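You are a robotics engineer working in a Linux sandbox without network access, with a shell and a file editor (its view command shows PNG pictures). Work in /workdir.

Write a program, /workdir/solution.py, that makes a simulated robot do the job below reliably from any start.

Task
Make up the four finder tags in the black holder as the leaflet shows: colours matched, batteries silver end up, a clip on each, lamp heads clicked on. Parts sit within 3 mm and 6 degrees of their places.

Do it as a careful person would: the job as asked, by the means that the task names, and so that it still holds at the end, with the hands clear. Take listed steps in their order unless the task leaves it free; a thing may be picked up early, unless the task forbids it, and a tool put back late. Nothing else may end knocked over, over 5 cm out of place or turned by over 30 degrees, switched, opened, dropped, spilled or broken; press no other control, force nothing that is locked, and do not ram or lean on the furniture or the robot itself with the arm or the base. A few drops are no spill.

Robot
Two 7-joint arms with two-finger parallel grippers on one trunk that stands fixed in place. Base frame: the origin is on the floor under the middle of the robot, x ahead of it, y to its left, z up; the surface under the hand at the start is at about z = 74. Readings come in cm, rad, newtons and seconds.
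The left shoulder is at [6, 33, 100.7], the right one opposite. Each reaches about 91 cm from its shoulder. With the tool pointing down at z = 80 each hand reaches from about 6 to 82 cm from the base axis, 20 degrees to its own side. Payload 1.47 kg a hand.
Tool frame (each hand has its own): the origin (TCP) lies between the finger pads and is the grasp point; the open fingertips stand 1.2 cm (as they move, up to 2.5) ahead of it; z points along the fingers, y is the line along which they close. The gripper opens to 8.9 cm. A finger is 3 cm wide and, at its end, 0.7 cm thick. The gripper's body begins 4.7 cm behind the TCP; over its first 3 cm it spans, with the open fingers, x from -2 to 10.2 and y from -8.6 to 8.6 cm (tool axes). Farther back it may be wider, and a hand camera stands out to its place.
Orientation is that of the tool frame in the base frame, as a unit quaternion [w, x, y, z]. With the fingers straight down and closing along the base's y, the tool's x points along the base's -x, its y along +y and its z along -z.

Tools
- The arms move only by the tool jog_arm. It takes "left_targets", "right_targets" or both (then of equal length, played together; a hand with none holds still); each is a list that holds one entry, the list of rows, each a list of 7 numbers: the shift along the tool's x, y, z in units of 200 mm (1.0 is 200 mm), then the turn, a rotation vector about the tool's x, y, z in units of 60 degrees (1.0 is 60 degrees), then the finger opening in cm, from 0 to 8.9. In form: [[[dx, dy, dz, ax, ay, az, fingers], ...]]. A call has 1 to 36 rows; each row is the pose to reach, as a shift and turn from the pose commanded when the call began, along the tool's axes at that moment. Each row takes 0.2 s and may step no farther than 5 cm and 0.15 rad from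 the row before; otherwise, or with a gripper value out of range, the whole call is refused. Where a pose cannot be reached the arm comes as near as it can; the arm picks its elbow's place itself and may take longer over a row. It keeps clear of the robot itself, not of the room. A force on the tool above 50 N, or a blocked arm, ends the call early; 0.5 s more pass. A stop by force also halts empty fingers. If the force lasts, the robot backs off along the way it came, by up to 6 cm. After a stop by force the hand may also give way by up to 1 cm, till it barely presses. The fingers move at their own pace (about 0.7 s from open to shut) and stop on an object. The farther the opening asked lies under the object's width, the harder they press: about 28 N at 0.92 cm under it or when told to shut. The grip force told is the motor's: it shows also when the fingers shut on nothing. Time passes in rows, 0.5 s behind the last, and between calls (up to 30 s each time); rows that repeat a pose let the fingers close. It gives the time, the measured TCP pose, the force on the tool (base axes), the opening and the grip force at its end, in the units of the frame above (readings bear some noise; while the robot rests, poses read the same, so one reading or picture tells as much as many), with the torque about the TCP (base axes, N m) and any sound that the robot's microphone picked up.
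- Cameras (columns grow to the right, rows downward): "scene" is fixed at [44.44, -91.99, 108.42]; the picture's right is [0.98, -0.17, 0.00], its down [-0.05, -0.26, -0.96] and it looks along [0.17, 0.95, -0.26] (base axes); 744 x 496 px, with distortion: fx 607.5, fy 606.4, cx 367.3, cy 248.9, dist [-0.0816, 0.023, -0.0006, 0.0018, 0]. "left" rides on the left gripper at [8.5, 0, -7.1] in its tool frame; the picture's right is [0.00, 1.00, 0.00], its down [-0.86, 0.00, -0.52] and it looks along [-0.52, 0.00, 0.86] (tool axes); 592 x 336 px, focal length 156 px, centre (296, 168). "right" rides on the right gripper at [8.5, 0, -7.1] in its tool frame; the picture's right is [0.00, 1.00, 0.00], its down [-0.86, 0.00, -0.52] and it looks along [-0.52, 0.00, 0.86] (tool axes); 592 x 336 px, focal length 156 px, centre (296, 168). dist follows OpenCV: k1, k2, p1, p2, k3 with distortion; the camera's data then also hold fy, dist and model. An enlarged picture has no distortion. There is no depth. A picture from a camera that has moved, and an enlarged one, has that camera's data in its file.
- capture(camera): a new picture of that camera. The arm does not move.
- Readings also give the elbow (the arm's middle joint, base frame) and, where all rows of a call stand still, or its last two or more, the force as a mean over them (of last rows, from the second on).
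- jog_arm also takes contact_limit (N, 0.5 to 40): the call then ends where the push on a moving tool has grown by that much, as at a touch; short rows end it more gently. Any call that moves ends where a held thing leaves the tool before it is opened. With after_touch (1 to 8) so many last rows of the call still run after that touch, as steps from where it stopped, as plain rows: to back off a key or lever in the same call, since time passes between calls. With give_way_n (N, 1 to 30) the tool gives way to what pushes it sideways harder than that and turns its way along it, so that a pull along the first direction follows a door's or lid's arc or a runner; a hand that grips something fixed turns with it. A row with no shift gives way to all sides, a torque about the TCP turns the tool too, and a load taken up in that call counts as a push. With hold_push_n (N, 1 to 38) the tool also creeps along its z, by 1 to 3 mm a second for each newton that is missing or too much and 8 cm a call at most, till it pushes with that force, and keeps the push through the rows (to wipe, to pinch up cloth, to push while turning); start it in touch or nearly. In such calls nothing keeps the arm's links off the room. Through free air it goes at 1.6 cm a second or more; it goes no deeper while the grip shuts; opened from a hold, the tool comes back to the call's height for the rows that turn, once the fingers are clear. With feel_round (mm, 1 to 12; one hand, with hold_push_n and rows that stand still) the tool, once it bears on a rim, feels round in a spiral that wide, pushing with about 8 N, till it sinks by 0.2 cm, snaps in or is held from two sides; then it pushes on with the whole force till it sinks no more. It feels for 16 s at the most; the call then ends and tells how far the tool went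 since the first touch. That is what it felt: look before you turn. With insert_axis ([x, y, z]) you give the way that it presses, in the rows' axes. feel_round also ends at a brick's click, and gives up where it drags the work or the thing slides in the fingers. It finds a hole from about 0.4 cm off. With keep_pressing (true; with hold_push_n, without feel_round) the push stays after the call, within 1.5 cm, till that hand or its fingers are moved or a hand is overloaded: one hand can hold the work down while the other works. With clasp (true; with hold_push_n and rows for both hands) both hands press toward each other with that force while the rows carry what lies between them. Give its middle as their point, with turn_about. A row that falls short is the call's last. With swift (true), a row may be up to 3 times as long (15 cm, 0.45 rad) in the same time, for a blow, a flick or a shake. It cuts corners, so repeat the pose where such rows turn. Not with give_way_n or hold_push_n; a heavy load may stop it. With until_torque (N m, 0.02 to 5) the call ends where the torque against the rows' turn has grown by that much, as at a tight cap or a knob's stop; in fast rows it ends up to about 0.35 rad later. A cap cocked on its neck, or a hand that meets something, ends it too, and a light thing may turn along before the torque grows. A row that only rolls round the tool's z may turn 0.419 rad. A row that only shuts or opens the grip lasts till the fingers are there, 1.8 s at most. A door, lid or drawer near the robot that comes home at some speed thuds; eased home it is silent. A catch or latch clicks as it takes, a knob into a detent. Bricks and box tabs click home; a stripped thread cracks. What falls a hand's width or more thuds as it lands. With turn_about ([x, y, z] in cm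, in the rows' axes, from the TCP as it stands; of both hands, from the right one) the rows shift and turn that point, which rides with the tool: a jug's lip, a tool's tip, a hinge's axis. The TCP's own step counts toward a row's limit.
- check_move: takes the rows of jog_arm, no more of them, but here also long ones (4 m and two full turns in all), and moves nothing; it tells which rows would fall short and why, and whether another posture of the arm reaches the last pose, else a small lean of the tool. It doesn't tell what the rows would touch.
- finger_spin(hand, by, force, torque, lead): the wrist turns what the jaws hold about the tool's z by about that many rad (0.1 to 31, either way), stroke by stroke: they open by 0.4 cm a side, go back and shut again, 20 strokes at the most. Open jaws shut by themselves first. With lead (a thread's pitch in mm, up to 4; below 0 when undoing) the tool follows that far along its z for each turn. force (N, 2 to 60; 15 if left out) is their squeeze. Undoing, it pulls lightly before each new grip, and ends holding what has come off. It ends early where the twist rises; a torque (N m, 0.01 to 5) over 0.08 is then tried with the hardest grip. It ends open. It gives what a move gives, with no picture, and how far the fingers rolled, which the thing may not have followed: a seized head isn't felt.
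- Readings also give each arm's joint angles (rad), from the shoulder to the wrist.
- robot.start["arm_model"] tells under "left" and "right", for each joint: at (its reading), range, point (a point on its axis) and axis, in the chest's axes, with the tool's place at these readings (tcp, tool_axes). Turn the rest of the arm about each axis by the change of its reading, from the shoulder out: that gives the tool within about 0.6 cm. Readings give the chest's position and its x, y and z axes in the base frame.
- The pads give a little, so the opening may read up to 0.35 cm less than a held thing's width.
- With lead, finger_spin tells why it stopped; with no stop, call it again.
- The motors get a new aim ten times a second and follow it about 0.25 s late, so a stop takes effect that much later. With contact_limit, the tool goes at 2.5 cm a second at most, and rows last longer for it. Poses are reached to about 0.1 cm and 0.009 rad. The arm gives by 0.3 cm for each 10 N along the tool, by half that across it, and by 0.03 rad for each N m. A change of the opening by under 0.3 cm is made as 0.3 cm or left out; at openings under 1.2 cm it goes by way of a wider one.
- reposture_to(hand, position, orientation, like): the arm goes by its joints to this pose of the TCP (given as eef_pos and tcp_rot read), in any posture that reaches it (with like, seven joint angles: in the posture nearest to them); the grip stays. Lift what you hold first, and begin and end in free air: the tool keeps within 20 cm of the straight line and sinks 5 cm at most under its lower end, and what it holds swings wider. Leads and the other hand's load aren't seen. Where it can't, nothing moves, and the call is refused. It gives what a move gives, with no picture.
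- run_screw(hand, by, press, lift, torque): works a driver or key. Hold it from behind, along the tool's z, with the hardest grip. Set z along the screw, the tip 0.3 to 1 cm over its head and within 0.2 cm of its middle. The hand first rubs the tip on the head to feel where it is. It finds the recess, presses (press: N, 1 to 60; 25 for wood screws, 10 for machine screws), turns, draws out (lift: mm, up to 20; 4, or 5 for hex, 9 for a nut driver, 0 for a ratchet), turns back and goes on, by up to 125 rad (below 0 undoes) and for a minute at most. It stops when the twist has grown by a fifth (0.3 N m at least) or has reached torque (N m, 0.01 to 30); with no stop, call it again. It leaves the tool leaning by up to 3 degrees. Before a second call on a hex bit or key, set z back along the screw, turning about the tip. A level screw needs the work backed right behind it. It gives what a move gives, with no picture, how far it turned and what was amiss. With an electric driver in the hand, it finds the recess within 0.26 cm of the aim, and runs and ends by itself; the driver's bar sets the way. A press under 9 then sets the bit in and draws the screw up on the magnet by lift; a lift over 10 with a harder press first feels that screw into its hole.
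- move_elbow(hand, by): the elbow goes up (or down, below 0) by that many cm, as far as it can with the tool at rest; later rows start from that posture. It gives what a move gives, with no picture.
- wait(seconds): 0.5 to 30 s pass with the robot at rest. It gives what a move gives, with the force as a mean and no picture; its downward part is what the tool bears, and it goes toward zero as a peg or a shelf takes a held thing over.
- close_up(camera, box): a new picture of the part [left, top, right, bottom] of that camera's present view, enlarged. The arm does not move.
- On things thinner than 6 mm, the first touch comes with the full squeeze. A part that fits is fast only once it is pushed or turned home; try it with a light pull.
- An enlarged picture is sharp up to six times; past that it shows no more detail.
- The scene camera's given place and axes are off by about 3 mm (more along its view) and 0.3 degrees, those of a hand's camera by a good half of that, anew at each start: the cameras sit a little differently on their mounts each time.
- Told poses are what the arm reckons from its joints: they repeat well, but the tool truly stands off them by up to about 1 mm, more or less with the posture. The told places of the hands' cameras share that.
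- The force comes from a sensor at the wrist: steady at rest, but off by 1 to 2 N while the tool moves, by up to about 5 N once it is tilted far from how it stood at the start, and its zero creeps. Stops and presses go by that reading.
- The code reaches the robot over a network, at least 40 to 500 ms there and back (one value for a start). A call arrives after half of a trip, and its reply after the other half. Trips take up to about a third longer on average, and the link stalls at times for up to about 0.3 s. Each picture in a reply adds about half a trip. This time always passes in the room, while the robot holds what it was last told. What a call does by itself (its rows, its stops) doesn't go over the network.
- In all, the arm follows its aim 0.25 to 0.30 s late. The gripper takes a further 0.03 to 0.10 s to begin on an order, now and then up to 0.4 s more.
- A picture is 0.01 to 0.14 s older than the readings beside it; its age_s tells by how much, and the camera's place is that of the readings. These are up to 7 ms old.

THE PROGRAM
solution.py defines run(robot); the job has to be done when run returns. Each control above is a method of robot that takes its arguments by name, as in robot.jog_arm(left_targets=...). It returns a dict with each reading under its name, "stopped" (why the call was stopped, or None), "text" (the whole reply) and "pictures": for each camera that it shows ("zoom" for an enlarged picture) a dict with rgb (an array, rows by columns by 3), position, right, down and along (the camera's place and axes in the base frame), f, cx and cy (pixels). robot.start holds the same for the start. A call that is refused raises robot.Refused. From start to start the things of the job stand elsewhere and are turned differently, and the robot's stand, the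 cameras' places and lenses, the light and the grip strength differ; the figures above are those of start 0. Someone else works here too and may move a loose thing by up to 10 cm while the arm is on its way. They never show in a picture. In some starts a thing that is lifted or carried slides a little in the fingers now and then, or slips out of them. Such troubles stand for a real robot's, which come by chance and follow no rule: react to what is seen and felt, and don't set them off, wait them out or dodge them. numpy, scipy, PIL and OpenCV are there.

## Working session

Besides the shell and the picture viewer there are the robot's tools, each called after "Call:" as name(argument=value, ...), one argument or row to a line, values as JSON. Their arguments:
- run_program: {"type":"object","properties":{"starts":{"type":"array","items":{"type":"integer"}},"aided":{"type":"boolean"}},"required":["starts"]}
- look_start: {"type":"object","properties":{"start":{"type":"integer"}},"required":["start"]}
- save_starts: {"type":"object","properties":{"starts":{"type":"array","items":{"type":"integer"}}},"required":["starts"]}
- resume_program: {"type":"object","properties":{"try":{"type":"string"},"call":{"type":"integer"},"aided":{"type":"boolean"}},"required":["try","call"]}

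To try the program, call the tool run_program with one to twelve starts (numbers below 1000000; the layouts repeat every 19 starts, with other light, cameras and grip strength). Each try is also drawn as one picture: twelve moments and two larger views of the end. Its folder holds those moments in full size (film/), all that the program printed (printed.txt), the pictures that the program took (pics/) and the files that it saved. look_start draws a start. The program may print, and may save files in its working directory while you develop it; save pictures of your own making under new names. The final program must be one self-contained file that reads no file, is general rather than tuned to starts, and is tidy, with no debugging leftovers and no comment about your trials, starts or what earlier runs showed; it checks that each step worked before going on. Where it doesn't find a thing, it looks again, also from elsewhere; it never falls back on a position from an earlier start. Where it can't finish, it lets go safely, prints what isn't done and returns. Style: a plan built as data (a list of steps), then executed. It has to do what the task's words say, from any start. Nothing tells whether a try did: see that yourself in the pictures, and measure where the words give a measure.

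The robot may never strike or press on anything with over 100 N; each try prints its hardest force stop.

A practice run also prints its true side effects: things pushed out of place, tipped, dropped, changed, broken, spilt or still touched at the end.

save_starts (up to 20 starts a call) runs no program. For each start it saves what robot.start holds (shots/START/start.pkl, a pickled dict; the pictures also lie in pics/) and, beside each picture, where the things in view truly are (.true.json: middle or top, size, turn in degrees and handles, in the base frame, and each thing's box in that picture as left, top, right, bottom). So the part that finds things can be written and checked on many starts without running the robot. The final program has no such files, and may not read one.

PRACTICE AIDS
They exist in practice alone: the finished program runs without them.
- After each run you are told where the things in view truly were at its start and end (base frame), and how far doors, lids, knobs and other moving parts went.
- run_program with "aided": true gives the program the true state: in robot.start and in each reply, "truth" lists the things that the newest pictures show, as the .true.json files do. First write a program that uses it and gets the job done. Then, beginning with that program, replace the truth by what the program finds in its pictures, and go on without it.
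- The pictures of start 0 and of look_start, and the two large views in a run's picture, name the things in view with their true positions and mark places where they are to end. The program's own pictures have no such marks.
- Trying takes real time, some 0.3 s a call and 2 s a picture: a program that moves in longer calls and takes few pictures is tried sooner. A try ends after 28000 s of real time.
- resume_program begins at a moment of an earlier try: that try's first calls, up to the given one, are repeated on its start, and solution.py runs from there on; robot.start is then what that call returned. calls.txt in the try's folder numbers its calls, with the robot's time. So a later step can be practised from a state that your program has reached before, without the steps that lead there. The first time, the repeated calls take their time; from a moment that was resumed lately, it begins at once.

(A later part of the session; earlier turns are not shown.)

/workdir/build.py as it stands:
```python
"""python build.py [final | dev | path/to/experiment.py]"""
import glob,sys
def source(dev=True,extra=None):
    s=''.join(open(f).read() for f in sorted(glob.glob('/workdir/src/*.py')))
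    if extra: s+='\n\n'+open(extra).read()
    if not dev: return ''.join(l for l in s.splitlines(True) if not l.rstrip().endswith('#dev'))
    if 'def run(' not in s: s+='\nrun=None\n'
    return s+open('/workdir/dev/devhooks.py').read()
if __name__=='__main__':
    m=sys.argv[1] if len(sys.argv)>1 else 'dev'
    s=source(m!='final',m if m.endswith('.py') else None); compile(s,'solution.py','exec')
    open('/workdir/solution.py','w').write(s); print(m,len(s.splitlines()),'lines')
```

```bash
cd /workdir && python build.py dev && cat src/d_vision.py
```

```text
dev 2186 lines


# ---------------------------------------------------------------- pictures

PAINTS = ("table", "grey", "dark", "wood") + COLOURS
HUES = {"wood": (0.14, -0.15), "red": (0.82, 0.05), "yellow": (0.11, -0.9), "green": (-0.62, -0.33),
        "blue": (-0.4, 0.6)}
LOOKALIKES = {"grey": {"dark": 0.5}, "dark": {"grey": 0.3}, "silver": {"grey": 1, "dark": 0.6, "table": -0.2}}
USUAL_TINT = np.array([0.03, -0.11])
Fit = namedtuple("Fit", "at support count")


def log_colours(rgb, blur):
    """Red over green, blue over green and brightness, all as logarithms."""
    logs = np.log(cv2.GaussianBlur(rgb.astype(np.float32), (0, 0), blur) + 8)
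    return logs[..., 0] - logs[..., 1], logs[..., 2] - logs[..., 1], logs.mean(axis=2)


def paint_values(paint, other):
    """What each paint in a picture says for this one, allowing for shade, sheen and mirroring."""
    values = {"table": -1, paint: 1, **LOOKALIKES.get(paint, {})}
    return np.array([values.get(name, other) for name in PAINTS], np.float32)


def disc(radius, cell):
    return cv2.getStructuringElement(cv2.MORPH_ELLIPSE, (2 * int(round(radius / cell)) + 1,) * 2)


def in_the_way(eye, middle, radius, things):
    """The things that may hide something from an eye."""
    distance = np.linalg.norm(middle - eye)
    line = (middle - eye) / distance
    offsets = [thing.middle - eye for thing in things]
    return [thing for thing, offset in zip(things, offsets)
            if np.linalg.norm(offset - np.clip(offset @ line, 0, distance) * line) < radius + thing.shape.radius]


def unhidden(eye, points, things):
    distance = np.linalg.norm(points - eye, axis=1)
    rays = (points - eye) / distance[:, None]
    seen = np.ones(len(points), bool)
    for thing in things:
        seen &= thing.shape.hit(apply(inverse(thing.at), eye), rays @ thing.at[:3, :3]) > distance - 0.15
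    return seen


class View:
    """A picture from a hand's camera, with the poses of the camera and the tool."""

    def __init__(self, picture, mount, opening, tint):
        axes = np.column_stack([picture[name] for name in ("right", "down", "along")])
        self.tool = pose(picture["position"], Rotation.from_matrix(axes).as_matrix()) @ inverse(MOUNT)
        self.camera = self.tool @ mount
        self.eye = self.camera[:3, 3]
        self.rgb, self.focal = picture["rgb"], picture["f"]
        self.centre = np.array([picture["cx"], picture["cy"]]) - 0.5
        self.size = np.array(self.rgb.shape[1::-1])
        self.opening, self.tint = opening, tint
        self.hand = Thing("hand", hand_shape(round(opening, 1)), at=self.tool)
        self.layers = {}

    def project(self, points):
        local = (np.asarray(points) - self.eye) @ self.camera[:3, :3]
        depth = np.maximum(local[..., 2:], 0.3)
        return local[..., :2] / depth * self.focal + self.centre, depth[..., 0]

    def shows(self, pixels, border=3):
        return np.all((pixels > border) & (pixels < self.size - 1 - border), axis=-1)

    def scale(self, point):
        """Pixels to the cm at a point."""
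        return self.focal / float(self.project(point)[1])

    def cover(self, thing, grow=0):
        """The pixels that a thing covers."""
        mask = np.zeros(self.rgb.shape[:2], np.uint8)
        for solid in thing.shape.solids:
            pixels, depth = self.project(apply(thing.at, solid.corners()))
            if depth.min() > 0.3:
                cv2.fillConvexPoly(mask, cv2.convexHull(np.round(pixels).astype(np.int32)), 1)
        return cv2.dilate(mask, np.ones((2 * grow + 1,) * 2, np.uint8)) > 0

    def blind(self):
        return self.cover(self.hand, grow=2)

    def tint_at(self, points):
        """The commonest bright colour at these points of the table."""
        pixels = self.project(points)[0]
        x, y = pixels[self.shows(pixels)].astype(int).T
        red, blue, level = (layer[y, x] for layer in log_colours(self.rgb, 2.0))
        colours = np.column_stack([red, blue])[level > np.log(80)]
        tint = np.median(colours, axis=0) if len(colours) else USUAL_TINT
        for radius in (0.1, 0.06, 0.04):
            near = colours[np.linalg.norm(colours - tint, axis=1) < radius]
            tint = np.median(near, axis=0) if len(near) else tint
        return tint

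    def paints(self):
        """The paint of each pixel, as an index into PAINTS."""
        red, blue, level = log_colours(self.rgb, 0.6 + self.focal / 700)
        red, blue = red - self.tint[0], blue - self.tint[1]
        bare = level[(np.hypot(red, blue) < 0.04) & (level > np.log(70))]
        shade = level - (np.percentile(bare, 70) if len(bare) > 2000 else np.log(150))
        paints = np.where(blue - 0.4 * red > 0.045, PAINTS.index("grey"), PAINTS.index("table"))
        paints[shade < np.where(paints == PAINTS.index("grey"), -0.55, -0.9)] = PAINTS.index("dark")
        best = np.zeros_like(red)
        for name, hue in HUES.items():
            strength = np.hypot(*hue)
            along = (red * hue[0] + blue * hue[1]) / strength
            match = along / (np.hypot(red, blue) + 1e-6)
            found = (along > 0.5 * strength) & (match > 0.85) & (match > best)
            if name == "wood":
                found &= shade > -1.1
            paints[found], best[found] = PAINTS.index(name), match[found]
        return paints.astype(np.uint8)

    def evidence(self, paint, known=()):
        """For each pixel: 1 where it has this paint, -1 on the bare table, near 0 on other things."""
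        image = paint_values(paint, -0.25)[self.paints]
        for thing in known:
            own = [paint_values(thing.paint(name), 0).argmax() for name, _ in thing.shape.probes]
            if np.any(paint_values(paint, 0)[own] > 0):
                grow = int(0.1 * min(self.scale(thing.middle), 100)) + 1
                image[self.cover(thing, grow) & np.isin(self.paints, own)] = -0.1
        image[self.blind] = 0
        return image

    def plan(self, image, corner, cell, counts):
        """An image laid onto a level grid that begins at a corner; rows run along y."""
        lens = np.array([[self.focal, 0, self.centre[0]], [0, self.focal, self.centre[1]], [0, 0, 1]])
        matrix = lens @ self.camera[:3, :3].T @ np.column_stack([cell * EX, cell * EY, corner - self.eye])
        return cv2.warpPerspective(image, matrix, tuple(map(int, counts[:2])),
                                   flags=cv2.INTER_LINEAR | cv2.WARP_INVERSE_MAP)

    def layer(self, level):
        """Brightness and colour, blurred for edges of a given coarseness, and the grain of their slopes."""
        if level not in self.layers:
            r, g, b = cv2.split(cv2.GaussianBlur(self.rgb.astype(np.float32), (0, 0), 0.7 * 2 ** level))
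            layer = np.dstack([(r + g + b) / 3, 1.2 * (r - g), 1.2 * (b - (r + g) / 2)])
            step = 2 ** level
            grain = np.median(np.linalg.norm(layer[::4, step:] - layer[::4, :-step], axis=2))
            self.layers[level] = layer, grain
        return self.layers[level]

    def edges_near(self, pixels, normals, doubt):
        """Offsets along the normals at which edges lie, and how clear each one is (0 to 1)."""
        level = int(np.clip(np.log2(doubt / 2.5), 0, 2))
        layer, grain = self.layer(level)
        step = 0.5 * 2 ** level
        count = int(2.5 * doubt / step) + 5
        offsets = np.arange(-count, count + 1) * step
        profile = 0
        for aside in (-3, 0, 3):
            spots = pixels[:, None] + offsets[:, None] * normals[:, None] \
                + aside * step * (normals[:, ::-1] * (1, -1))[:, None]
            profile = profile + cv2.remap(layer, spots.astype(np.float32), None, cv2.INTER_CUBIC,
                                          borderMode=cv2.BORDER_REPLICATE) / 3
        slope = np.linalg.norm(profile[:, 2:] - profile[:, :-2], axis=2)
        a, b, c = slope[:, :-2], slope[:, 1:-1], slope[:, 2:]
        clear = np.clip((b - 1.5 * grain) / (3 * grain + 4), 0, 1) * ((b > a) & (b >= c))
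        return offsets[2:-2] + np.clip(0.5 * (a - c) / np.minimum(a - 2 * b + c, -1e-6), -1, 1) * step, clear


# ---------------------------------------------------------------- fitting a shape to edges

def edge_equations(view, shape, at, base, pivot, hiders, doubt):
    """How the shape's edges move in a picture with its pose, and where edges lie near them."""
    placed = base @ at
    points, directions = shape.edges(apply(inverse(placed), view.eye))
    points, directions = apply(placed, points), directions @ placed[:3, :3].T
    pixels, depth = view.project(points)
    seen = view.shows(pixels) & unhidden(view.eye, points, hiders)
    if seen.sum() < 4:
        return None
    points, directions, pixels, depth = points[seen], directions[seen], pixels[seen], depth[seen]
    along = view.project(points + 0.01 * directions)[0] - pixels
    normals = unit(along[:, ::-1] * (1, -1))
    outward = np.sum(normals * (pixels - view.centre), axis=1) / view.focal
    slope = np.column_stack([normals, -outward]) * (view.focal / depth)[:, None]
    pull = slope @ view.camera[:3, :3].T @ base[:3, :3]
    jacobian = np.hstack([pull, np.cross(apply(inverse(base), points) - pivot, pull)])
    share = np.minimum(np.linalg.norm(along, axis=1) * 100 * shape.spacing / 4, 1)
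    return (jacobian, slope[:, :2], share) + view.edges_near(pixels, normals, doubt)


def fit(shapes, views, start, spread, reach, others, held=False, pivot=None):
    """Move a shape (one for each view) from start till its edges lie on those in the pictures.

    The pose is in the tool's frame if held.  spread is how far it is expected to be off start,
    along and about that frame's axes; reach is how far edges are looked for at first.
    The hand and the others may hide it; with others None nothing does.
    """
    bases = [view.tool if held else np.eye(4) for view in views]
    middle = apply(start, shapes[0].middle)
    pivot = middle if pivot is None else pivot
    hiders = [[] if others is None else
              in_the_way(view.eye, apply(base, middle), shapes[0].radius + reach, others) + [view.hand]
              for view, base in zip(views, bases)]
    scales = [view.scale(apply(base, middle)) for view, base in zip(views, bases)]
    slack = 0.04 if len(views) > 1 and not held else 1e-4
    prior = 1 / np.r_[spread, np.full(2 * len(views), slack)] ** 2
    state, at, support, count = np.zeros(len(prior)), start, 0.0, 0.0
    rounds = int(np.log(max(reach * max(scales) / 1.2, 1)) / np.log(1.6)) + 3
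    for k in range(rounds):
        blocks = []
        for i, view in enumerate(views):
            doubt = max(reach * scales[i] / 1.6 ** k, 1.2)
            found = edge_equations(view, shapes[i], at, bases[i], pivot + state[:3], hiders[i], doubt)
            if found:
                jacobian = np.zeros((len(found[0]), len(state)))
                jacobian[:, :6], jacobian[:, 6 + 2 * i:8 + 2 * i] = found[:2]
                blocks.append((jacobian, doubt) + found[2:])
        if not blocks:
            return Fit(start, 0.0, 0.0)
        linear = np.r_[state[:6], np.zeros(len(state) - 6)]
        for _ in range(4):
            normal, right, support, count = np.diag(prior), -prior * linear, 0.0, 0.0
            for jacobian, doubt, share, offsets, clear in blocks:
                misses = offsets - (jacobian @ (state - linear))[:, None]
                votes = clear * np.exp(-0.5 * (misses / doubt) ** 2)
                best = np.arange(len(votes)), votes.argmax(axis=1)
                weight = share * votes[best] / (1 + (misses[best] / (0.6 * doubt)) ** 2) / doubt ** 2
                normal = normal + jacobian.T @ (jacobian * weight[:, None])
                right = right + jacobian.T @ (weight * offsets[best])
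                support, count = support + share @ votes[best], count + share.sum()
            state = linear + np.linalg.solve(normal, right)
        at = shifted(turned_about(start, pivot, state[3:6]), state[:3])
    return Fit(at, support / count, count)


# ---------------------------------------------------------------- searching for a thing

ON_TABLE = (1, 1, 0.08, 0.02, 0.02, 0.5)
ANYHOW = (1, 1, 0.6, 0.4, 0.4, 0.5)
IN_FINGERS = (0.12, 0.05, 0.12, 0.03, 0.05, 0.04)
SLID = (0.4, 0.05, 0.4, 0.06, 0.2, 0.06)
CLEAR_FIT, FAIR_FIT = 0.75, 0.55


def paint_volume(views, paint, known, corner, cell, counts, ground):
    """The mean evidence for a paint over the views, on a grid (z, y, x); only the table's top counts."""
    total, weight = np.zeros((2, *counts[::-1]), np.float32)
    for view in views:
        image = np.dstack([view.evidence(paint, known), ~view.blind]).astype(np.float32)
        for k in range(counts[2]):
            evidence, seen = cv2.split(view.plan(image, corner + k * cell * EZ, cell, counts))
            total[k] += evidence
            weight[k] += seen
    if ground:
        grid = corner[:2] + cell * np.dstack(np.meshgrid(np.arange(counts[0]), np.arange(counts[1])))
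        total[:, ~ground.top[ground.cells(grid)]] = -0.25
    return total / np.maximum(weight, min(len(views), 1.4))


def candidates(thing, views, rests, low, high, cell, known, peaks=1, ground=None):
    """Poses at which the thing's paints fit best: rests, shifted by anything from low to high."""
    shape = thing.shape
    groups = [(thing.paint(name), points, False) for name, points in shape.probes] \
        + [(thing.paint(name), points, True) for name, points in shape.margins]
    cells = [np.round(np.array([apply(rest, points) for rest in rests]) / cell).astype(int) for _, points, _ in groups]
    first = np.min([c.min(axis=(0, 1)) for c in cells], axis=0)
    last = np.max([c.max(axis=(0, 1)) for c in cells], axis=0)
    span = np.round((high - low) / cell).astype(int) + 1
    volumes = {paint: paint_volume(views, paint, known, low + first * cell, cell, span + last - first, ground)
               for paint in {group[0] for group in groups}}
    inner, outer = (sum(len(points) for _, points, flag in groups if flag == margin) for margin in (False, True))
    windows = [np.lib.stride_tricks.sliding_window_view(
        np.maximum(volumes[paint], 0) * (-0.7 / outer) if margin else volumes[paint] / inner, span[::-1])
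        for paint, _, margin in groups]
    found = []
    for i, rest in enumerate(rests):
        scores = sum(window[tuple((c[i] - first).T[::-1])].sum(axis=0) for window, c in zip(windows, cells))
        for _ in range(peaks):
            z, y, x = np.unravel_index(scores.argmax(), scores.shape)
            if scores[z, y, x] < 0.05:
                break
            found.append((float(scores[z, y, x]), shifted(rest, low + cell * np.array([x, y, z]))))
            clear = int(2.5 / cell)
            scores[:, max(y - clear, 0):y + clear, max(x - clear, 0):x + clear] = -1
    return sorted(found, key=lambda item: -item[0])


def agreement(thing, at, views, known):
    """How well the paints in the pictures fit the thing at a pose (up to 1), and at how many points."""
    inside, outside = [], [0.0]
    itself = Thing(thing.name, thing.shape, at=at)
    for view in views:
        far = itself.middle + 25 * unit(itself.middle - view.eye)
        hiders = in_the_way(view.eye, far, thing.shape.radius + 3, known) + [view.hand]
        for groups, values in ((thing.shape.probes, inside), (thing.shape.margins, outside)):
            for name, points in groups:
                points = apply(at, points)
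                pixels = view.project(points)[0]
                seen = view.shows(pixels) & unhidden(view.eye, points, hiders)
                x, y = np.round(pixels[seen]).astype(int).T
                said = paint_values(thing.paint(name), 0)[view.paints[y, x]]
                if values is outside:
                    beyond = points[seen] + 25 * unit(points[seen] - view.eye)
                    said = said[unhidden(view.eye, beyond, [itself] + hiders)] == 1
                values += list(said)
    return (np.sum(inside) / (len(inside) + 4) - 0.7 * np.mean(outside)), len(inside)


def shape_gap(shape, a, b):
    """Distance and angle between two poses of a shape, given its symmetry."""
    turned = gap(a, b)[1] if shape is CLIP else angle_between(a[:3, 2], b[:3, 2])
    return np.linalg.norm(apply(a, shape.middle) - apply(b, shape.middle)), turned


def same_pose(shape, a, b, distance, angle):
    return bool(np.all(np.less(shape_gap(shape, a, b), (distance, angle))))


def judge(thing, views, start, spread, reach, known):
    """Fit a thing from start; returns the quality of the fit (0 to 1) and the pose."""
    found = fit([thing.shape] * len(views), views, start, spread, reach, known)
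    paints = agreement(thing, found.at, views, known)[0]
    thing.last = (found.support, paints, found.count)  #dev
    return float(np.sqrt(found.support * found.count / (found.count + 3) * max(paints, 0))), found.at


def best_fit(thing, views, starts, spread, reach, known):
    """The quality and the pose of the best of the fits from several starts."""
    return max((judge(thing, views, start, spread, reach, known) for start in starts), key=lambda item: item[0])


def fit_closely(thing, view, spread, known):
    """A fit to a hair.  Rims that lie close together mislead a single fit, so it starts from all round."""
    steps = np.arange(-2, 3) * 0.11
    fits = [fit([thing.shape], [view], shifted(thing.at, shift), spread, 0.07, known)
            for shift in lattice(steps, steps, [0]) if np.linalg.norm(shift) < 0.3]
    return max(fits, key=lambda found: found.support - 0.25 * shape_gap(thing.shape, found.at, thing.at)[0])


def slides(shape, view, held, count=36):
    """The poses that a held part may have slid to between the pads, as far as blurred edges tell."""
    pivot, steps = apply(held, RING_HEIGHT / 2 * EZ if shape is CLIP else shape.middle), np.arange(-11, 12) * 0.1
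    layer, grain = view.layer(2)
    slopes = np.stack(np.gradient(layer, axis=(1, 0)), axis=2) * 4
    poses, scores = [], []
    for spin, swing in itertools.product(np.arange(-30, 31, 15) if shape is CLIP else [0], range(-28, 29, 4)):
        at = turned_about(held @ pose(rotation=turn(EZ * spin * DEG)), pivot, EY * swing * DEG)
        placed = view.tool @ at
        points, directions = (column[::2] for column in shape.edges(apply(inverse(placed), view.eye)))
        points, directions = apply(placed, points), directions @ placed[:3, :3].T
        along = view.project(points + 0.01 * directions)[0] - view.project(points)[0]
        share = np.linalg.norm(along, axis=1) * unhidden(view.eye, points, [view.hand])
        shifts = lattice(steps, [0], steps)
        pixels = view.project(points + (shifts @ view.tool[:3, :3].T)[:, None])[0]
        x, y = np.moveaxis(np.clip(pixels + 0.5, 0, view.size - 1).astype(int), 2, 0)
        across = np.einsum("spkc,pk->spc", slopes[y, x], unit(along[:, ::-1] * (1, -1)))
        clear = np.clip(np.linalg.norm(across, axis=2) / (3 * grain + 6), 0, 1)
        scores += list(clear @ share / (share.sum() + 1e-6) - 0.04 * np.linalg.norm(shifts, axis=1) - 0.001 * abs(swing))
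        poses += [(at, shift) for shift in shifts]
    found = []
    for k in np.argsort(scores)[::-1][:1000]:
        at = shifted(*poses[k])
        if len(found) < count and not any(same_pose(shape, at, other, 0.25, 7 * DEG) for other in found):
            found.append(at)
    return found


def fit_held(shape, view, held, known, thorough):
    """Fit a part in the fingers; if thorough, also where it may have slid to."""
    def merit(found):
        return found.support - np.dot(shape_gap(shape, found.at, held), (0.05, 0.1))

    best = fit([shape], [view], held, IN_FINGERS, 0.2, known, held=True)
    if thorough or best.support < 0.5:
        slid = max((fit([shape], [view], start, SLID, 0.2, known, held=True) for start in slides(shape, view, held)),
                   key=merit)
        best = slid if merit(slid) > best.support + 0.04 else best
    return best


def search(thing, views, rests, low, high, cell, spread, known, tries=6):
    """The quality and the pose of a thing's best fit in a region."""
    best, tried = (0.0, None), []
    for score, at in candidates(thing, views, rests, np.array(low), np.array(high), cell, known):
        if len(tried) == tries or score < 0.4 * best[0]:
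            break
        if not any(same_pose(thing.shape, at, other, 1.0, 25 * DEG) for other in tried):
            tried.append(at)
            result = judge(thing, views, at, spread, cell, known)
            if DEV.get("verbose"): note("     try", score, result[0], np.array(thing.last), result[1])  #dev
            best = max(best, result, key=lambda item: item[0])
    return best


def all_rests(shape, table, step):
    return [shifted(at, table * EZ) for rest in RESTS[shape] for at in headings(shape, rest, step)]


def all_leanings(shape, table):
    """Poses in every orientation, with the lowest point on the table."""
    heights = np.linspace(-1, 1, 92)[1:-1]
    downs = [np.sqrt(1 - z * z) * heading(2.4 * k) + z * EZ for k, z in enumerate(heights)]
    if shape is not CLIP:
        downs = [(-np.sin(angle), 0, np.cos(angle)) for angle in np.arange(0, 181, 15) * DEG]
    return [shifted(at, table * EZ) for down in downs for at in headings(shape, resting(shape, down), 20 * DEG)]


def pin_down(thing, views, spot, table, known, radius=1.8):
    """The quality and pose of a part near a spot, however it lies."""
    low, high = np.r_[spot[:2] - radius, 0], np.r_[spot[:2] + radius, 0]
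    views = [view for view in views if view.shows(view.project(np.r_[spot[:2], table + 1.5])[0], -10)]
    if not views:
        return 0.0, None
    best = search(thing, views, all_rests(thing.shape, table, 15 * DEG), low, high, 0.2, ON_TABLE, known, tries=4)
    if best[0] < CLEAR_FIT:
        quality, at = search(thing, views, all_leanings(thing.shape, table), low, high + 2.7 * EZ, 0.3, ANYHOW, known)
        best = max(best, (quality - 0.03, at), key=lambda item: item[0])
    return best


def spots_of(thing, views, low, high, level, ground, known):
    """Places in a region where a part may lie on a level, the likeliest first."""
    spots = []
    for _, at in candidates(thing, views, all_rests(thing.shape, level, 30 * DEG),
                            np.r_[low[:2], 0], np.r_[high[:2], 0], 0.35, known, peaks=12, ground=ground):
        spot = apply(at, thing.shape.middle)
        if all(np.linalg.norm((spot - other)[:2]) > 2.2 for other in spots):
            spots.append(spot)
    return spots
```

Call:
run_program(
  starts=[1,9],
  aided=true,
)

```text
start 1: the program ran to its end; ended at 6961 s after 4151 calls; force stops 0; side effects: none; picture: runs/015_start1/film.png
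truly, at the start (base frame, cm): tag barrel middle [67.2, -1.9, 77.2], turned -130.0 degrees; battery middle [61.1, 18.3, 76.7], turned -90.0 degrees; parcel clip middle [66.5, 2.7, 75.2], turned 27.0 degrees; tag barrel middle [64.4, 8.0, 77.2], turned -5.0 degrees; battery middle [61.1, 13.1, 76.7], turned -90.0 degrees; parcel clip middle [46.6, 0.8, 74.4], turned 28.0 degrees; tag barrel middle [63.6, 27.8, 77.2], turned 99.0 degrees; battery middle [61.1, 7.9, 76.7], turned -90.0 degrees; parcel clip middle [52.3, -23.9, 74.4], turned -144.0 degrees; tag barrel middle [48.8, -13.7, 77.2], turned 130.0 degrees; battery middle [61.1, 2.7, 76.7], turned -90.0 degrees; parcel clip middle [63.5, -14.4, 75.7], turned 43.0 degrees; lamp head middle [54.4, 2.4, 75.3], turned -28.0 degrees; lamp head middle [71.0, -22.6, 75.3], turned -40.0 degrees; lamp head middle [52.0, -6.4, 75.3], turned 119.0 degrees; lamp head middle [63.3, -6.8, 75.3], turned -139.0 degrees
truly, at the end (base frame, cm): tag barrel middle [53.0, -14.8, 77.2], turned -158.0 degrees; battery middle [61.1, 18.3, 76.7], turned -90.0 degrees; parcel clip middle [66.5, 2.7, 75.2], turned 27.0 degrees; tag barrel middle [69.0, 17.2, 77.2], turned -37.0 degrees; battery middle [61.1, 13.1, 76.7], turned -90.0 degrees; parcel clip middle [46.6, 0.8, 74.4], turned 28.0 degrees; tag barrel middle [78.8, 9.3, 75.1], turned 58.0 degrees; battery middle [61.1, 7.9, 76.7], turned -90.0 degrees; parcel clip middle [52.3, -23.9, 74.4], turned -144.0 degrees; tag barrel middle [51.0, 10.1, 77.2], turned 51.0 degrees; battery middle [61.1, 2.7, 76.7], turned -90.0 degrees; parcel clip middle [63.5, -14.4, 75.7], turned 43.0 degrees; lamp head middle [54.4, 2.4, 75.3], turned -28.0 degrees; lamp head middle [71.0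, -22.6, 75.3], turned -40.0 degrees; lamp head middle [52.0, -6.4, 75.3], turned 119.0 degrees; lamp head middle [63.3, -6.8, 75.3], turned -139.0 degrees
 it was; trying again
the holder is not where it was; trying again
the holder is not where it was; trying again
the holder is not where it was; trying again
the holder is not where it was; trying again
the holder is not where it was; trying again
a step went wrong too often
there is no way to take a barrel for the green tag; trying again
there is no way to take a barrel for the green tag; trying again
there is no way to take a barrel for the green tag; trying again
there is no way to take a barrel for the green tag; trying again
there is no way to take a barrel for the green tag; trying again
there is no way to take a barrel for the green tag; trying again
there is no way to take a barrel for the green tag; trying again
there is no way to take a barrel for the green tag; trying again
there is no way to take a barrel for the green tag; trying again
there is no way to take a barrel for the green tag; trying again
there is no way to take a barrel for the green tag; trying again
there is no way to take a barrel for the green tag; trying again
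there is no way to take a barrel for the green tag; trying again
there is no way to take a barrel for the green tag; trying again
there is no way to take a barrel for the green tag; trying again
there is no way to take a barrel for the green tag; trying again
a step went wrong too often
the holder is not where it was; trying again
the holder is not where it was; trying again
the holder is not where it was; trying again
the holder is not where it was; trying again
the holder is not where it was; trying again
the holder is not where it was; trying again
the holder is not where it was; trying again
the holder is not where it was; trying again
the holder is not where it was; trying again
the holder is not where it was; trying again
the holder is not where it was; trying again
the holder is not where it was; trying again
the holder is not where it was; trying again
the holder is not where it was; trying again
the holder is not where it was; trying again
the holder is not where it was; trying again
a step went wrong too often
Not done: barrel of the red tag, battery of the red tag, clip of the red tag, lamp head of the red tag, barrel of the yellow tag, battery of the yellow tag, clip of the yellow tag, lamp head of the yellow tag, barrel of the green tag, battery of the green tag, clip of the green tag, lamp head of the green tag, barrel of the blue tag, battery of the blue tag, clip of the blue tag, lamp head of the blue tag

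start 9: the program ran to its end; ended at 3582 s after 2171 calls; force stops 0; side effects: none; picture: runs/015_start9/film.png
truly, at the start (base frame, cm): tag barrel middle [49.7, 4.5, 77.2], turned 86.0 degrees; battery middle [51.1, 23.3, 76.7], turned -90.0 degrees; parcel clip middle [56.2, 13.4, 74.4], turned 102.0 degrees; tag barrel middle [67.8, 18.0, 77.2], turned -160.0 degrees; battery middle [51.1, 18.1, 76.7], turned -90.0 degrees; parcel clip middle [57.8, -11.0, 74.4], turned 24.0 degrees; tag barrel middle [43.9, -9.8, 77.2], turned -88.0 degrees; battery middle [51.1, 12.9, 76.7], turned -90.0 degrees; parcel clip middle [39.6, -1.9, 74.4], turned -46.0 degrees; tag barrel middle [54.8, 32.3, 77.2], turned -29.0 degrees; battery middle [51.1, 7.7, 76.7], turned -90.0 degrees; parcel clip middle [59.0, 8.1, 75.8], turned -42.0 degrees; lamp head middle [42.7, -16.4, 75.3], turned -163.0 degrees; lamp head middle [62.2, -20.2, 75.3], turned -121.0 degrees; lamp head middle [42.9, 11.2, 75.3], turned -158.0 degrees; lamp head middle [55.1, 0.4, 75.3], turned -100.0 degrees
truly, at the end (base frame, cm): tag barrel middle [62.1, 10.3, 77.8], turned 142.0 degrees; battery middle [62.1, -8.2, 79.6], turned -92.0 degrees; tag barrel middle [62.1, 4.1, 77.8], turned 108.0 degrees; battery middle [62.2, -2.1, 79.6], turned -115.0 degrees; parcel clip middle [57.8, -11.0, 74.4], turned 24.0 degrees; tag barrel middle [62.1, -2.1, 77.8], turned -73.0 degrees; parcel clip middle [62.0, 10.2, 78.7], turned -86.0 degrees; tag barrel middle [62.1, -8.3, 77.8], turned -44.0 degrees; parcel clip middle [59.0, 8.1, 75.8], turned -42.0 degrees; lamp head middle [62.1, 10.3, 82.6], turned -120.0 degrees; lamp head middle [62.1, 4.1, 82.5], turned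 165.0 degrees; lamp head middle [42.9, 11.2, 75.3], turned -158.0 degrees; lamp head middle [55.1, 0.4, 75.3], turned -100.0 degrees; green plug middle [42.7, 38.6, 74.5], turned -180.0 degrees; purple plug middle [50.9, 40.9, 74.5], turned -180.0 degrees; steel roller middle [55.7, -45.0, 76.4], turned 0.0 degrees
 take a clip for the red tag; trying again
there is no way to take a clip for the red tag; trying again
a step went wrong too often
the clip does not lie as it did; trying again
the clip does not lie as it did; trying again
the clip does not sit in the yellow tag
there is no way to take a clip for the green tag; trying again
there is no way to take a clip for the green tag; trying again
there is no way to take a clip for the green tag; trying again
there is no way to take a clip for the green tag; trying again
there is no way to take a clip for the green tag; trying again
there is no way to take a clip for the green tag; trying again
there is no way to take a clip for the green tag; trying again
there is no way to take a clip for the green tag; trying again
there is no way to take a clip for the green tag; trying again
there is no way to take a clip for the green tag; trying again
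there is no way to take a clip for the green tag; trying again
there is no way to take a clip for the green tag; trying again
there is no way to take a clip for the green tag; trying again
there is no way to take a clip for the green tag; trying again
there is no way to take a clip for the green tag; trying again
there is no way to take a clip for the green tag; trying again
a step went wrong too often
there is no way to take a clip for the blue tag; trying again
there is no way to take a clip for the blue tag; trying again
there is no way to take a clip for the blue tag; trying again
there is no way to take a clip for the blue tag; trying again
there is no way to take a clip for the blue tag; trying again
there is no way to take a clip for the blue tag; trying again
there is no way to take a clip for the blue tag; trying again
there is no way to take a clip for the blue tag; trying again
there is no way to take a clip for the blue tag; trying again
there is no way to take a clip for the blue tag; trying again
there is no way to take a clip for the blue tag; trying again
there is no way to take a clip for the blue tag; trying again
there is no way to take a clip for the blue tag; trying again
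there is no way to take a clip for the blue tag; trying again
there is no way to take a clip for the blue tag; trying again
there is no way to take a clip for the blue tag; trying again
a step went wrong too often
Not done: clip of the red tag, lamp head of the red tag, clip of the yellow tag, clip of the green tag, lamp head of the green tag, clip of the blue tag, lamp head of the blue tag
```

```bash
cd /workdir && cat > dev/brief.py <<'E'
import sys,re
# prints moves with only the noteworthy lines
for run in sys.argv[1:]:
    print('==',run); v=None; last=None; pecks=0; call=None; n=0
    for l in open('runs/%s/log.txt'%run):
        l=l.rstrip(); out=None
        if l.startswith('   view'): v=l.split()[1]; continue
        if l.startswith('   #'): call=l.split()[0]
        if l.startswith('MOVE'):
            m=re.match(r'MOVE (\w+) (.*) (left|right) (\w+) (\S+) .*lean (\S+) .*spin (\S+)',l); pecks=0
            out='M v%s %s %s %s %s %s %s lean %s spin %s'%(v,call,m[1],m[2],m[3][0],m[4],m[5][:4],m[6][:-4],m[7][:-4])
        elif l.startswith('load'):
            x=[float(x) for x in re.findall(r'-?\d+\.\d+',l)]
            if x[0]<.55 or max(map(abs,x[2:5]))>.2 or max(map(abs,x[5:8]))>3 or ('true' in l and max(map(abs,x[8:11]))>.17): out='   v%s '%v+re.sub(r'(\.\d\d)\d',r'\1',l)
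        elif l.startswith('base'):
            x=[float(x) for x in re.findall(r'-?\d+\.\d+',l)]
            if x[0]<.6 or x[1]<30 or max(map(abs,x[2:5]))>.2: out='   v%s '%v+re.sub(r'(\.\d\d)\d',r'\1',l)
        elif l.startswith('verify'):
            x=[float(x) for x in re.findall(r'-?\d+\.\d+',l)]
            if x[0]<.48 or max(map(abs,x[1:4]))>.3 or (len(x)>4 and abs(x[4])>3): out='   v%s '%v+re.sub(r'(\.\d\d)\d',r'\1',l)
        elif l.startswith('  start error'):
            pecks+=1
            if pecks>1: out='   v%s peck %d'%(v,pecks)
        elif l.startswith(('TROUBLE','HOPELESS','lost','real','  not easy')):
            if l!=last: out='   v%s %s %s'%(v,call,l[:120])
            if l.startswith('TROUBLE'): last=l
        elif 'short after push' in l or 'fell short' in l or ('short after press' in l and 'False' in l): out='    '+l[:110]
        elif l.startswith('   #') and ('heard' in l and 'snap' not in l or 'left the' in l): out='    '+l[:30]+l[l.rfind(']')+1:][:100]
        if out:
            print(out); n+=1
            if n>70: print('...'); break
E
python dev/brief.py 015_start1 | head -30; python dev/brief.py 015_start9; du -sh runs; df -h /workdir | tail -1
```

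```text
== 015_start1
M v12 #23 red red barrel l fit 1.85 lean 10 spin 0
   v18 base holder 0.15 217.01 [-0.03 -0.08 0.00] [0.00 -0.00]
   v18 #34 TROUBLE the holder is not where it was
M v21 #47 red red barrel l fit 0.54 lean 10 spin 0
   v22 #51 lost clip
   v22 #51 TROUBLE the clip has been moved
M v24 #55 red red barrel l fit 0.54 lean 10 spin 0
   v30 base holder 0.15 216.01 [0.00 -0.05 -0.00] [0.00 0.00]
   v30 #66 TROUBLE the holder is not where it was
M v33 #79 red red barrel l fit 0.54 lean 10 spin 0
   v39 base holder 0.13 217.03 [0.00 0.00 -0.00] [0.00 -0.00]
M v42 #104 red red barrel l fit 0.54 lean 10 spin 0
   v48 base holder 0.14 216.02 [0.01 -0.01 0.00] [0.00 -0.00]
M v51 #129 red red barrel l fit 0.54 lean 10 spin 0
   v57 base holder 0.14 216.01 [0.02 -0.07 0.00] [-0.00 -0.00]
M v60 #154 red red barrel l fit 0.54 lean 10 spin 0
   v66 base holder 0.14 217.01 [-0.01 0.01 -0.01] [0.00 0.00]
M v69 #180 red red barrel l fit 0.54 lean 10 spin 0
   v75 base holder 0.14 217.05 [0.03 0.02 -0.00] [0.00 -0.00]
M v78 #205 red red barrel l fit 0.54 lean 10 spin 0
   v84 base holder 0.16 216.03 [0.12 -0.07 -0.01] [-0.00 0.00]
M v87 #230 red red barrel l fit 0.54 lean 10 spin 0
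   v92 load red barrel 0.77 129.11 [-0.22 0.00 -0.00] [-0.02 1.49 -0.00] true-est(tool) [0.06 0.10 -0.08] tilt 2 vs 1.6
   v93 base holder 0.13 217.01 [-0.00 0.00 0.00] [0.00 -0.00]
M v96 #255 red red barrel l fit 0.54 lean 10 spin 0
   v102 base holder 0.17 216.00 [0.11 -0.09 -0.01] [-0.00 -0.00]
M v105 #280 red red barrel l fit 0.54 lean 10 spin 0
   v111 base holder 0.13 217.04 [-0.00 -0.01 0.00] [0.00 0.00]
M v114 #305 red red barrel l fit 0.54 lean 10 spin 0
== 015_start9
M v12 #23 red red barrel l fit 0.53 lean 0 spin 0
   v13 #26 lost clip
   v13 #26 TROUBLE the clip has been moved
M v15 #30 red red barrel l fit 0.53 lean 0 spin 0
   v16 #32 lost clip
M v18 #36 red red barrel l fit 0.53 lean 0 spin 0
   v26 peck 2
   v27 peck 3
M v28 #71 yellow yellow barrel l fit 0.44 lean 0 spin 0
M v36 #91 green green barrel l fit 0.44 lean 0 spin 0
   v44 peck 2
M v45 #118 blue blue barrel l fit 0.55 lean 10 spin 0
M v53 #143 red battery l fit 0.26 lean 10 spin 0
   v60 load battery 0.78 93.78 [-0.03 0.00 0.04] [-0.36 0.07 -0.08] true-est(tool) [0.05 -0.07 -0.17] tilt 1 vs 0.8
M v61 #166 yellow battery l fit 0.25 lean 10 spin 0
   v69 peck 2
M v70 #196 green battery l fit 0.27 lean 10 spin 0
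M v78 #215 blue battery l fit 0.26 lean 10 spin 0
M v88 #244 red clip r fit 3.58 lean 42 spin 0
   v90 #249 TROUBLE the clip does not lie as it did
M v96 #260 red clip r fit 2.96 lean 42 spin 0
M v106 #287 yellow clip r fit 4.03 lean 42 spin 15
   v114 #312   not easy None [0, 0]
   v114 #312   not easy None [0, 0]
   v114 #312   not easy None [0, 0]
   v114 #312 TROUBLE there is no way to take a clip for the green tag
   v118 #322   not easy None [0, 0]
   v122 #330   not easy None [0, 0]
   v126 #342   not easy None [0, 0]
   v130 #350   not easy None [0, 0]
   v134 #362   not easy None [0, 0]
   v138 #372   not easy None [0, 0]
   v142 #380   not easy None [0, 0]
   v146 #388   not easy None [0, 0]
   v150 #400   not easy None [0, 0]
   v154 #408   not easy None [0, 0]
   v158 #416   not easy None [0, 0]
   v162 #428   not easy None [0, 0]
   v166 #436   not easy None [0, 0]
   v170 #444   not easy None [0, 0]
   v174 #456   not easy None [0, 0]
   v174 #456 HOPELESS a step went wrong too often
   v178 #466   not easy None [0, 0]
   v178 #466 TROUBLE there is no way to take a clip for the blue tag
   v182 #474   not easy None [0, 0]
   v186 #482   not easy None [0, 0]
   v190 #494   not easy None [0, 0]
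   v194 #502   not easy None [0, 0]
   v198 #510   not easy None [0, 0]
   v202 #520   not easy None [0, 0]
   v206 #528   not easy None [0, 0]
   v210 #536   not easy None [0, 0]
   v214 #548   not easy None [0, 0]
   v218 #556   not easy None [0, 0]
   v222 #564   not easy None [0, 0]
   v226 #574   not easy None [0, 0]
   v230 #582   not easy None [0, 0]
   v234 #590   not easy None [0, 0]
   v238 #602   not easy None [0, 0]
   v238 #602 HOPELESS a step went wrong too often
   v243 verify clip 0.52 [0.11 0.03 -0.07] -35.92
   v248 verify clip 0.79 [0.01 -0.13 -0.06] 36.26
   v253 verify clip 0.53 [0.11 0.03 -0.08] -33.17
   v257 load clip 0.63 137.78 [-0.22 0.02 -0.02] [-0.12 0.25 -0.89] true-est(tool) [0.02 0.11 -0.08] tilt 0 vs 0.8
   v258 verify clip 0.79 [0.05 -0.10 -0.09] 31.69
   v263 verify clip 0.58 [0.11 0.02 -0.06] -41.48
   v268 verify clip 0.79 [0.04 -0.16 -0.06] 30.98
   v273 verify clip 0.56 [0.08 0.07 -0.06] -33.53
   v278 verify clip 0.76 [0.03 -0.13 -0.06] 37.50
   v283 verify battery 0.64 [-0.06 -0.04 0.45]
   v283 verify clip 0.58 [0.06 0.08 -0.04] -42.79
...
3.1G	runs
/dev/vda        252G  4.6G   77G   6% /
```

```bash
cd /workdir && head -60 runs/015_start1/log.txt | grep -v '^   #' | cut -c1-200; cat dev/ov.py dev/lib.py dev/show.py; python dev/ov.py 2 015_start1 3 5 7 18
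```

```text
holder 0.614 [70.89 -3.834 73.99]z[-0.000 -0.000 1.000]x[0.993 0.120 0.000]
   view 0 f 846
   view 1 f 846
   view 2 f 925
calibrate left [0.233 -0.033 -0.135] [0.003 0.003 -0.001] 0.784
   view 3 f 156
   view 4 f 258
   view 5 f 156
   view 6 f 258
   view 7 f 256
   view 8 f 156
   view 9 f 259
   view 10 f 293
   view 11 f 230
   view 12 f 156
battery rack 0.850 [61.08 10.54 73.90]z[0.000 0.001 1.000]x[1.000 0.002 -0.000]
peg board 0.901 [61.12 -18.47 73.89]z[-0.001 0.001 1.000]x[1.000 0.002 0.001]
racked 0.699 [61.07 18.37 74.39]z[-0.005 -0.002 1.000]x[1.000 0.007 0.005]
racked 0.692 [61.06 13.16 74.40]z[0.002 0.001 1.000]x[1.000 0.001 -0.002]
racked 0.716 [61.12 7.933 74.42]z[-0.008 0.006 1.000]x[1.000 -0.004 0.008]
racked 0.671 [61.11 2.741 74.43]z[-0.001 0.003 1.000]x[1.000 0.004 0.001]
find red barrel [67.29 -1.810 77.03] 0.887
find yellow barrel [64.49 7.990 77.03] 0.932
find green barrel [63.44 27.94 77.03] 0.833
find blue barrel [48.74 -13.71 77.03] 0.922
find red lamp head [54.34 2.390 75.09] 0.882
find yellow lamp head [71.14 -22.46 75.09] 0.870
find green lamp head [51.89 -6.710 75.09] 0.814
find blue lamp head [63.44 -6.710 75.09] 0.874
find clip [52.24 -23.86 74.18] 0.845
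find clip [46.64 0.640 74.18] 0.907
find clip [60.64 35.64 75.37] 0.528
find clip [63.79 -14.41 75.05] 0.845
find clip [44.89 -33.66 75.37] 0.309
find clip [51.54 -35.41 75.37] 0.388
find clip [58.19 -35.41 75.37] 0.430
find clip [72.89 29.34 75.37] 0.680
MOVE red red barrel left fit 1.850 [66.83 -1.862 79.19]z[0.179 0.006 -0.984]x[0.984 -0.001 0.179] lean 10.000 0.900 spin 0.000
   view 13 f 156
   view 14 f 647
track red barrel 0.878 [0.885 0.892 128.79] [-0.011 0.048 0.065] 0.579
   view 15 f 443
track red barrel 0.876 [0.910 0.861 138.54] [0.009 0.012 -0.001] 0.095
   view 16 f 458
exec(open('/workdir/dev/lib.py').read())
ims=[]
for a in sys.argv[2:]:
    if a.startswith('0'): run='runs/'+a; continue
    v=load(run,int(a)); T,ld=world(v); ims.append(overlay(v,T,k=2))
c=int(sys.argv[1]); tile(ims,'/workdir/tmp/show.png',cols=c,scale=1.33/c)
import sys,glob,pickle; sys.path.insert(0,'/workdir')
import build; exec(build.source())
from PIL import Image
def load(run,n):
    d=pickle.load(open('%s/v%03d.pkl'%(run,n),'rb')); v=View(d['picture'],d['mount'],d['opening'],d['tint']); v.truth=d['truth']; v.side=d['side']; v.state=d.get('state'); v.number=n; return v
PAL=np.array([(200,200,180),(255,255,255),(30,30,30),(150,100,50),(255,0,0),(255,255,0),(0,200,0),(0,0,255)],np.uint8)
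def tile(ims,out,cols=3,scale=1.):
    ims=[cv2.resize(i,None,fx=scale,fy=scale,interpolation=cv2.INTER_AREA if scale<1 else cv2.INTER_CUBIC) for i in ims]
    h=max(i.shape[0] for i in ims); w=max(i.shape[1] for i in ims); ims=[np.pad(i,((0,h-i.shape[0]),(0,w-i.shape[1]),(0,0))) for i in ims]
    while len(ims)%cols: ims.append(ims[0]*0)
    Image.fromarray(np.vstack([np.hstack(ims[i:i+cols]) for i in range(0,len(ims),cols)])).save(out)
def overlay(v,things=(),k=2,label=None):
    im=cv2.resize(v.rgb,None,fx=k,fy=k,interpolation=cv2.INTER_CUBIC)
    for t in things:
        if t.at is None: continue
        P,_=t.shape.edges(apply(inverse(t.at),v.eye)); P=apply(t.at,P); uv,_=v.project(P); ok=v.shows(uv)&unhidden(v.eye,P,[v.hand])
        for a in uv[ok]: cv2.circle(im,(int(((a[0]+.5)*k-.5)*8),int(((a[1]+.5)*k-.5)*8)),6,(255,0,255),-1,cv2.LINE_AA,3)
    cv2.putText(im,str(label if label is not None else getattr(v,'number','')),(4,14*k),0,.45*k,(0,255,255),k)
    return im
NAMES=[('holder',HOLDER,None),('battery rack',RACK,None),('peg board',PEG_BOARD,None)]+[(c+' '+k.name,k.shape,c) for k in (BARRELS,HEADS) for c in COLOURS]+[(k.name,k.shape,None) for k in (BATTERIES,CLIPS) for c in COLOURS]
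def world(v):
    T=[Thing(n,s,c,at) for (n,s,c),at in zip(NAMES,v.state['at'])]
    for t,g in zip(T,v.state['tag']): t.tag=g
    L=v.state['load']; ld=None
    if L: ld=T[3+L[0]]; ld.at=v.tool@L[1]; ld.held=L[1]; ld.width=L[2]
    return T,ld
exec(open('/workdir/dev/lib.py').read())
run=sys.argv[1]; mode=sys.argv[2]; ims=[]
for n in map(int,sys.argv[3:]):
    v=load(run,n); im=v.rgb.copy(); cv2.putText(im,str(n),(4,16),0,.55,(0,255,255),2); ims.append(im)
    if 'p' in mode:
        p=PAL[v.paints]; p[v.blind]=p[v.blind]//2+(60,0,60); ims.append(p)
tile(ims,'/workdir/tmp/show.png',cols=int(mode[-1]),scale=1 if mode[-1]=='2' else 0.8 if mode[-1]=='3' else 0.66)
```

View /workdir/tmp/show.png

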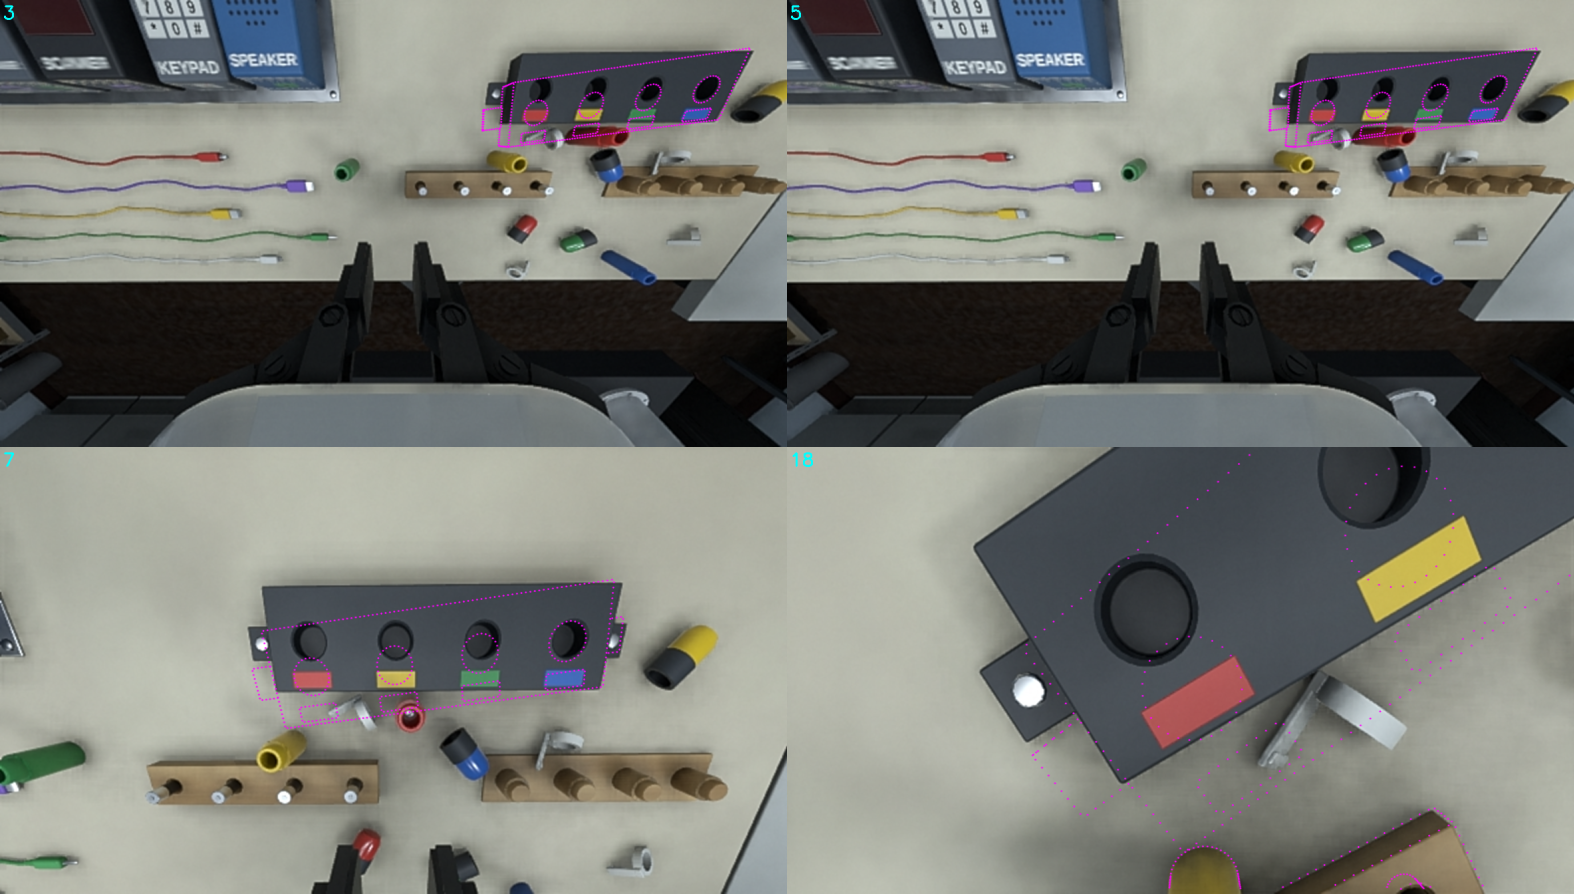

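```bash
cd /workdir && grep -v '^   #' runs/015_start9/log.txt | grep -n 'find clip\|inspect' | head -12 | cut -c1-150; awk '/view 88 /,/view 114 /' runs/015_start9/log.txt | grep -v '^   #' | cut -c1-190; python dev/ov.py 3 015_start9 90 99 102 104 105 114 116 241 243
```

```text
30:find clip [57.78 -11.09 74.29] 0.897
31:find clip [50.78 40.36 75.48] 0.550
32:find clip [56.03 13.06 74.29] 0.860
33:find clip [39.93 -1.992 74.29] 0.853
34:find clip [59.18 8.158 75.48] 0.815
42:find clip [55.54 12.90 75.48] 0.878
50:find clip [56.23 13.26 74.29] 0.877
251:inspect clip 0.883 [40.06 -1.509 74.74]z[0.486 0.469 0.737]x[-0.532 -0.511 0.676]
265:inspect clip 0.896 [40.06 -1.472 74.81]z[0.484 0.472 0.737]x[-0.528 -0.514 0.676]
290:inspect clip 0.831 [55.48 13.22 74.84]z[-0.662 -0.139 0.737]x[0.721 0.151 0.676]
319:inspect clip 0.872 [57.49 -10.45 74.81]z[-0.305 0.610 0.731]x[0.263 -0.684 0.680]
322:inspect clip 0.782 [59.09 8.195 76.54]z[-0.003 0.000 1.000]x[0.633 -0.774 0.002]
   view 88 f 765
inspect clip 0.883 [40.06 -1.509 74.74]z[0.486 0.469 0.737]x[-0.532 -0.511 0.676]
MOVE red clip right fit 3.583 [40.24 -1.329 76.89]z[-0.006 -0.007 -1.000]x[0.720 0.694 -0.009] lean 42.000 0.900 spin 0.000
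   view 89 f 156
  weak clip 0.233 40
   view 90 f 747
track clip 0.183 [0.240 0.142 200.04] [-0.005 -0.032 0.003] 2.782
TROUBLE the clip does not lie as it did
   view 91 f 846
   view 92 f 846
   view 93 f 925
calibrate right [-0.074 -0.271 -0.207] [-0.001 -0.000 -0.000] 0.872
   view 94 f 156
   view 95 f 706
   view 96 f 761
inspect clip 0.896 [40.06 -1.472 74.81]z[0.484 0.472 0.737]x[-0.528 -0.514 0.676]
MOVE red clip right fit 2.963 [40.24 -1.290 76.95]z[-0.006 -0.007 -1.000]x[0.716 0.698 -0.009] lean 42.000 0.900 spin 0.000
   view 97 f 156
   view 98 f 738
track clip 0.830 [0.769 0.909 199.28] [-0.008 -0.062 0.045] 0.784
   view 99 f 565
track clip 0.556 [0.709 0.443 189.32] [0.019 -0.021 0.002] 0.511
   view 100 f 587
load clip 0.727 189.146 [-0.106 -0.009 0.002] [-1.194 -0.155 1.556] true-est(tool) [-0.016 -0.065 -0.055] tilt 43 vs 42.6
  setting 0.455 0
  stand off [-4.997 -0.169 3.000] 1.167
   view 101 f 814
load clip 0.733 190.400 [0.010 -0.000 -0.007] [0.205 0.070 -0.180] true-est(tool) [0.030 -0.025 -0.035] tilt 0 vs 0.6
   view 102 f 935
base red barrel 0.872 103.718 [-0.103 0.095 0.033] [0.252 0.187]
  setting 0.429 0
   view 103 f 817
load clip 0.803 190.567 [0.002 0.003 0.008] [0.065 0.340 -0.241] true-est(tool) [-0.034 -0.030 -0.087] tilt 0 vs 0.3
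base red barrel 0.904 66.000 [0.037 -0.016 -0.015] [-0.198 0.366]
  start error (0, 0) [0.027 -0.072 1.805] 0.172
  short [0.037 -0.050 -0.115]
   view 104 f 935
verify clip 0.871 [0.082 -0.094 -0.047] -0.863
   view 105 f 812
   view 106 f 764
inspect clip 0.831 [55.48 13.22 74.84]z[-0.662 -0.139 0.737]x[0.721 0.151 0.676]
MOVE yellow clip right fit 4.038 [55.27 12.84 76.95]z[-0.010 0.175 -0.985]x[-1.000 -0.013 0.008] lean 42.000 0.900 spin 15.000
   view 107 f 156
   view 108 f 867
track clip 0.827 [0.764 0.909 202.23] [0.136 -0.007 0.022] 0.408
   view 109 f 631
track clip 0.555 [0.687 0.455 189.30] [-0.010 0.012 0.004] 0.308
   view 110 f 654
load clip 0.616 179.586 [0.017 -0.005 0.017] [0.884 0.084 -0.392] true-est(tool) [0.070 0.056 -0.015] tilt 42 vs 42.6
  setting 0.470 0
  stand off [-4.801 1.398 0.000] 1.454
   view 111 f 675
load clip 0.758 179.501 [0.001 -0.004 0.001] [0.288 0.115 -0.046] true-est(tool) [-0.033 0.031 -0.094] tilt 1 vs 0.9
   view 112 f 741
base yellow barrel 0.886 101.627 [-0.092 0.067 0.027] [0.359 0.082]
  setting 0.447 0
   view 113 f 672
load clip 0.844 179.798 [0.021 0.004 0.006] [-0.137 0.778 -0.092] true-est(tool) [-0.025 0.007 -0.088] tilt 1 vs 0.4
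base yellow barrel 0.960 61.696 [0.019 -0.060 -0.007] [0.185 0.634]
  start error (0, 0) [-0.019 -0.014 1.818] 0.159
  short [0.070 -0.014 -0.122]
   view 114 f 826
```

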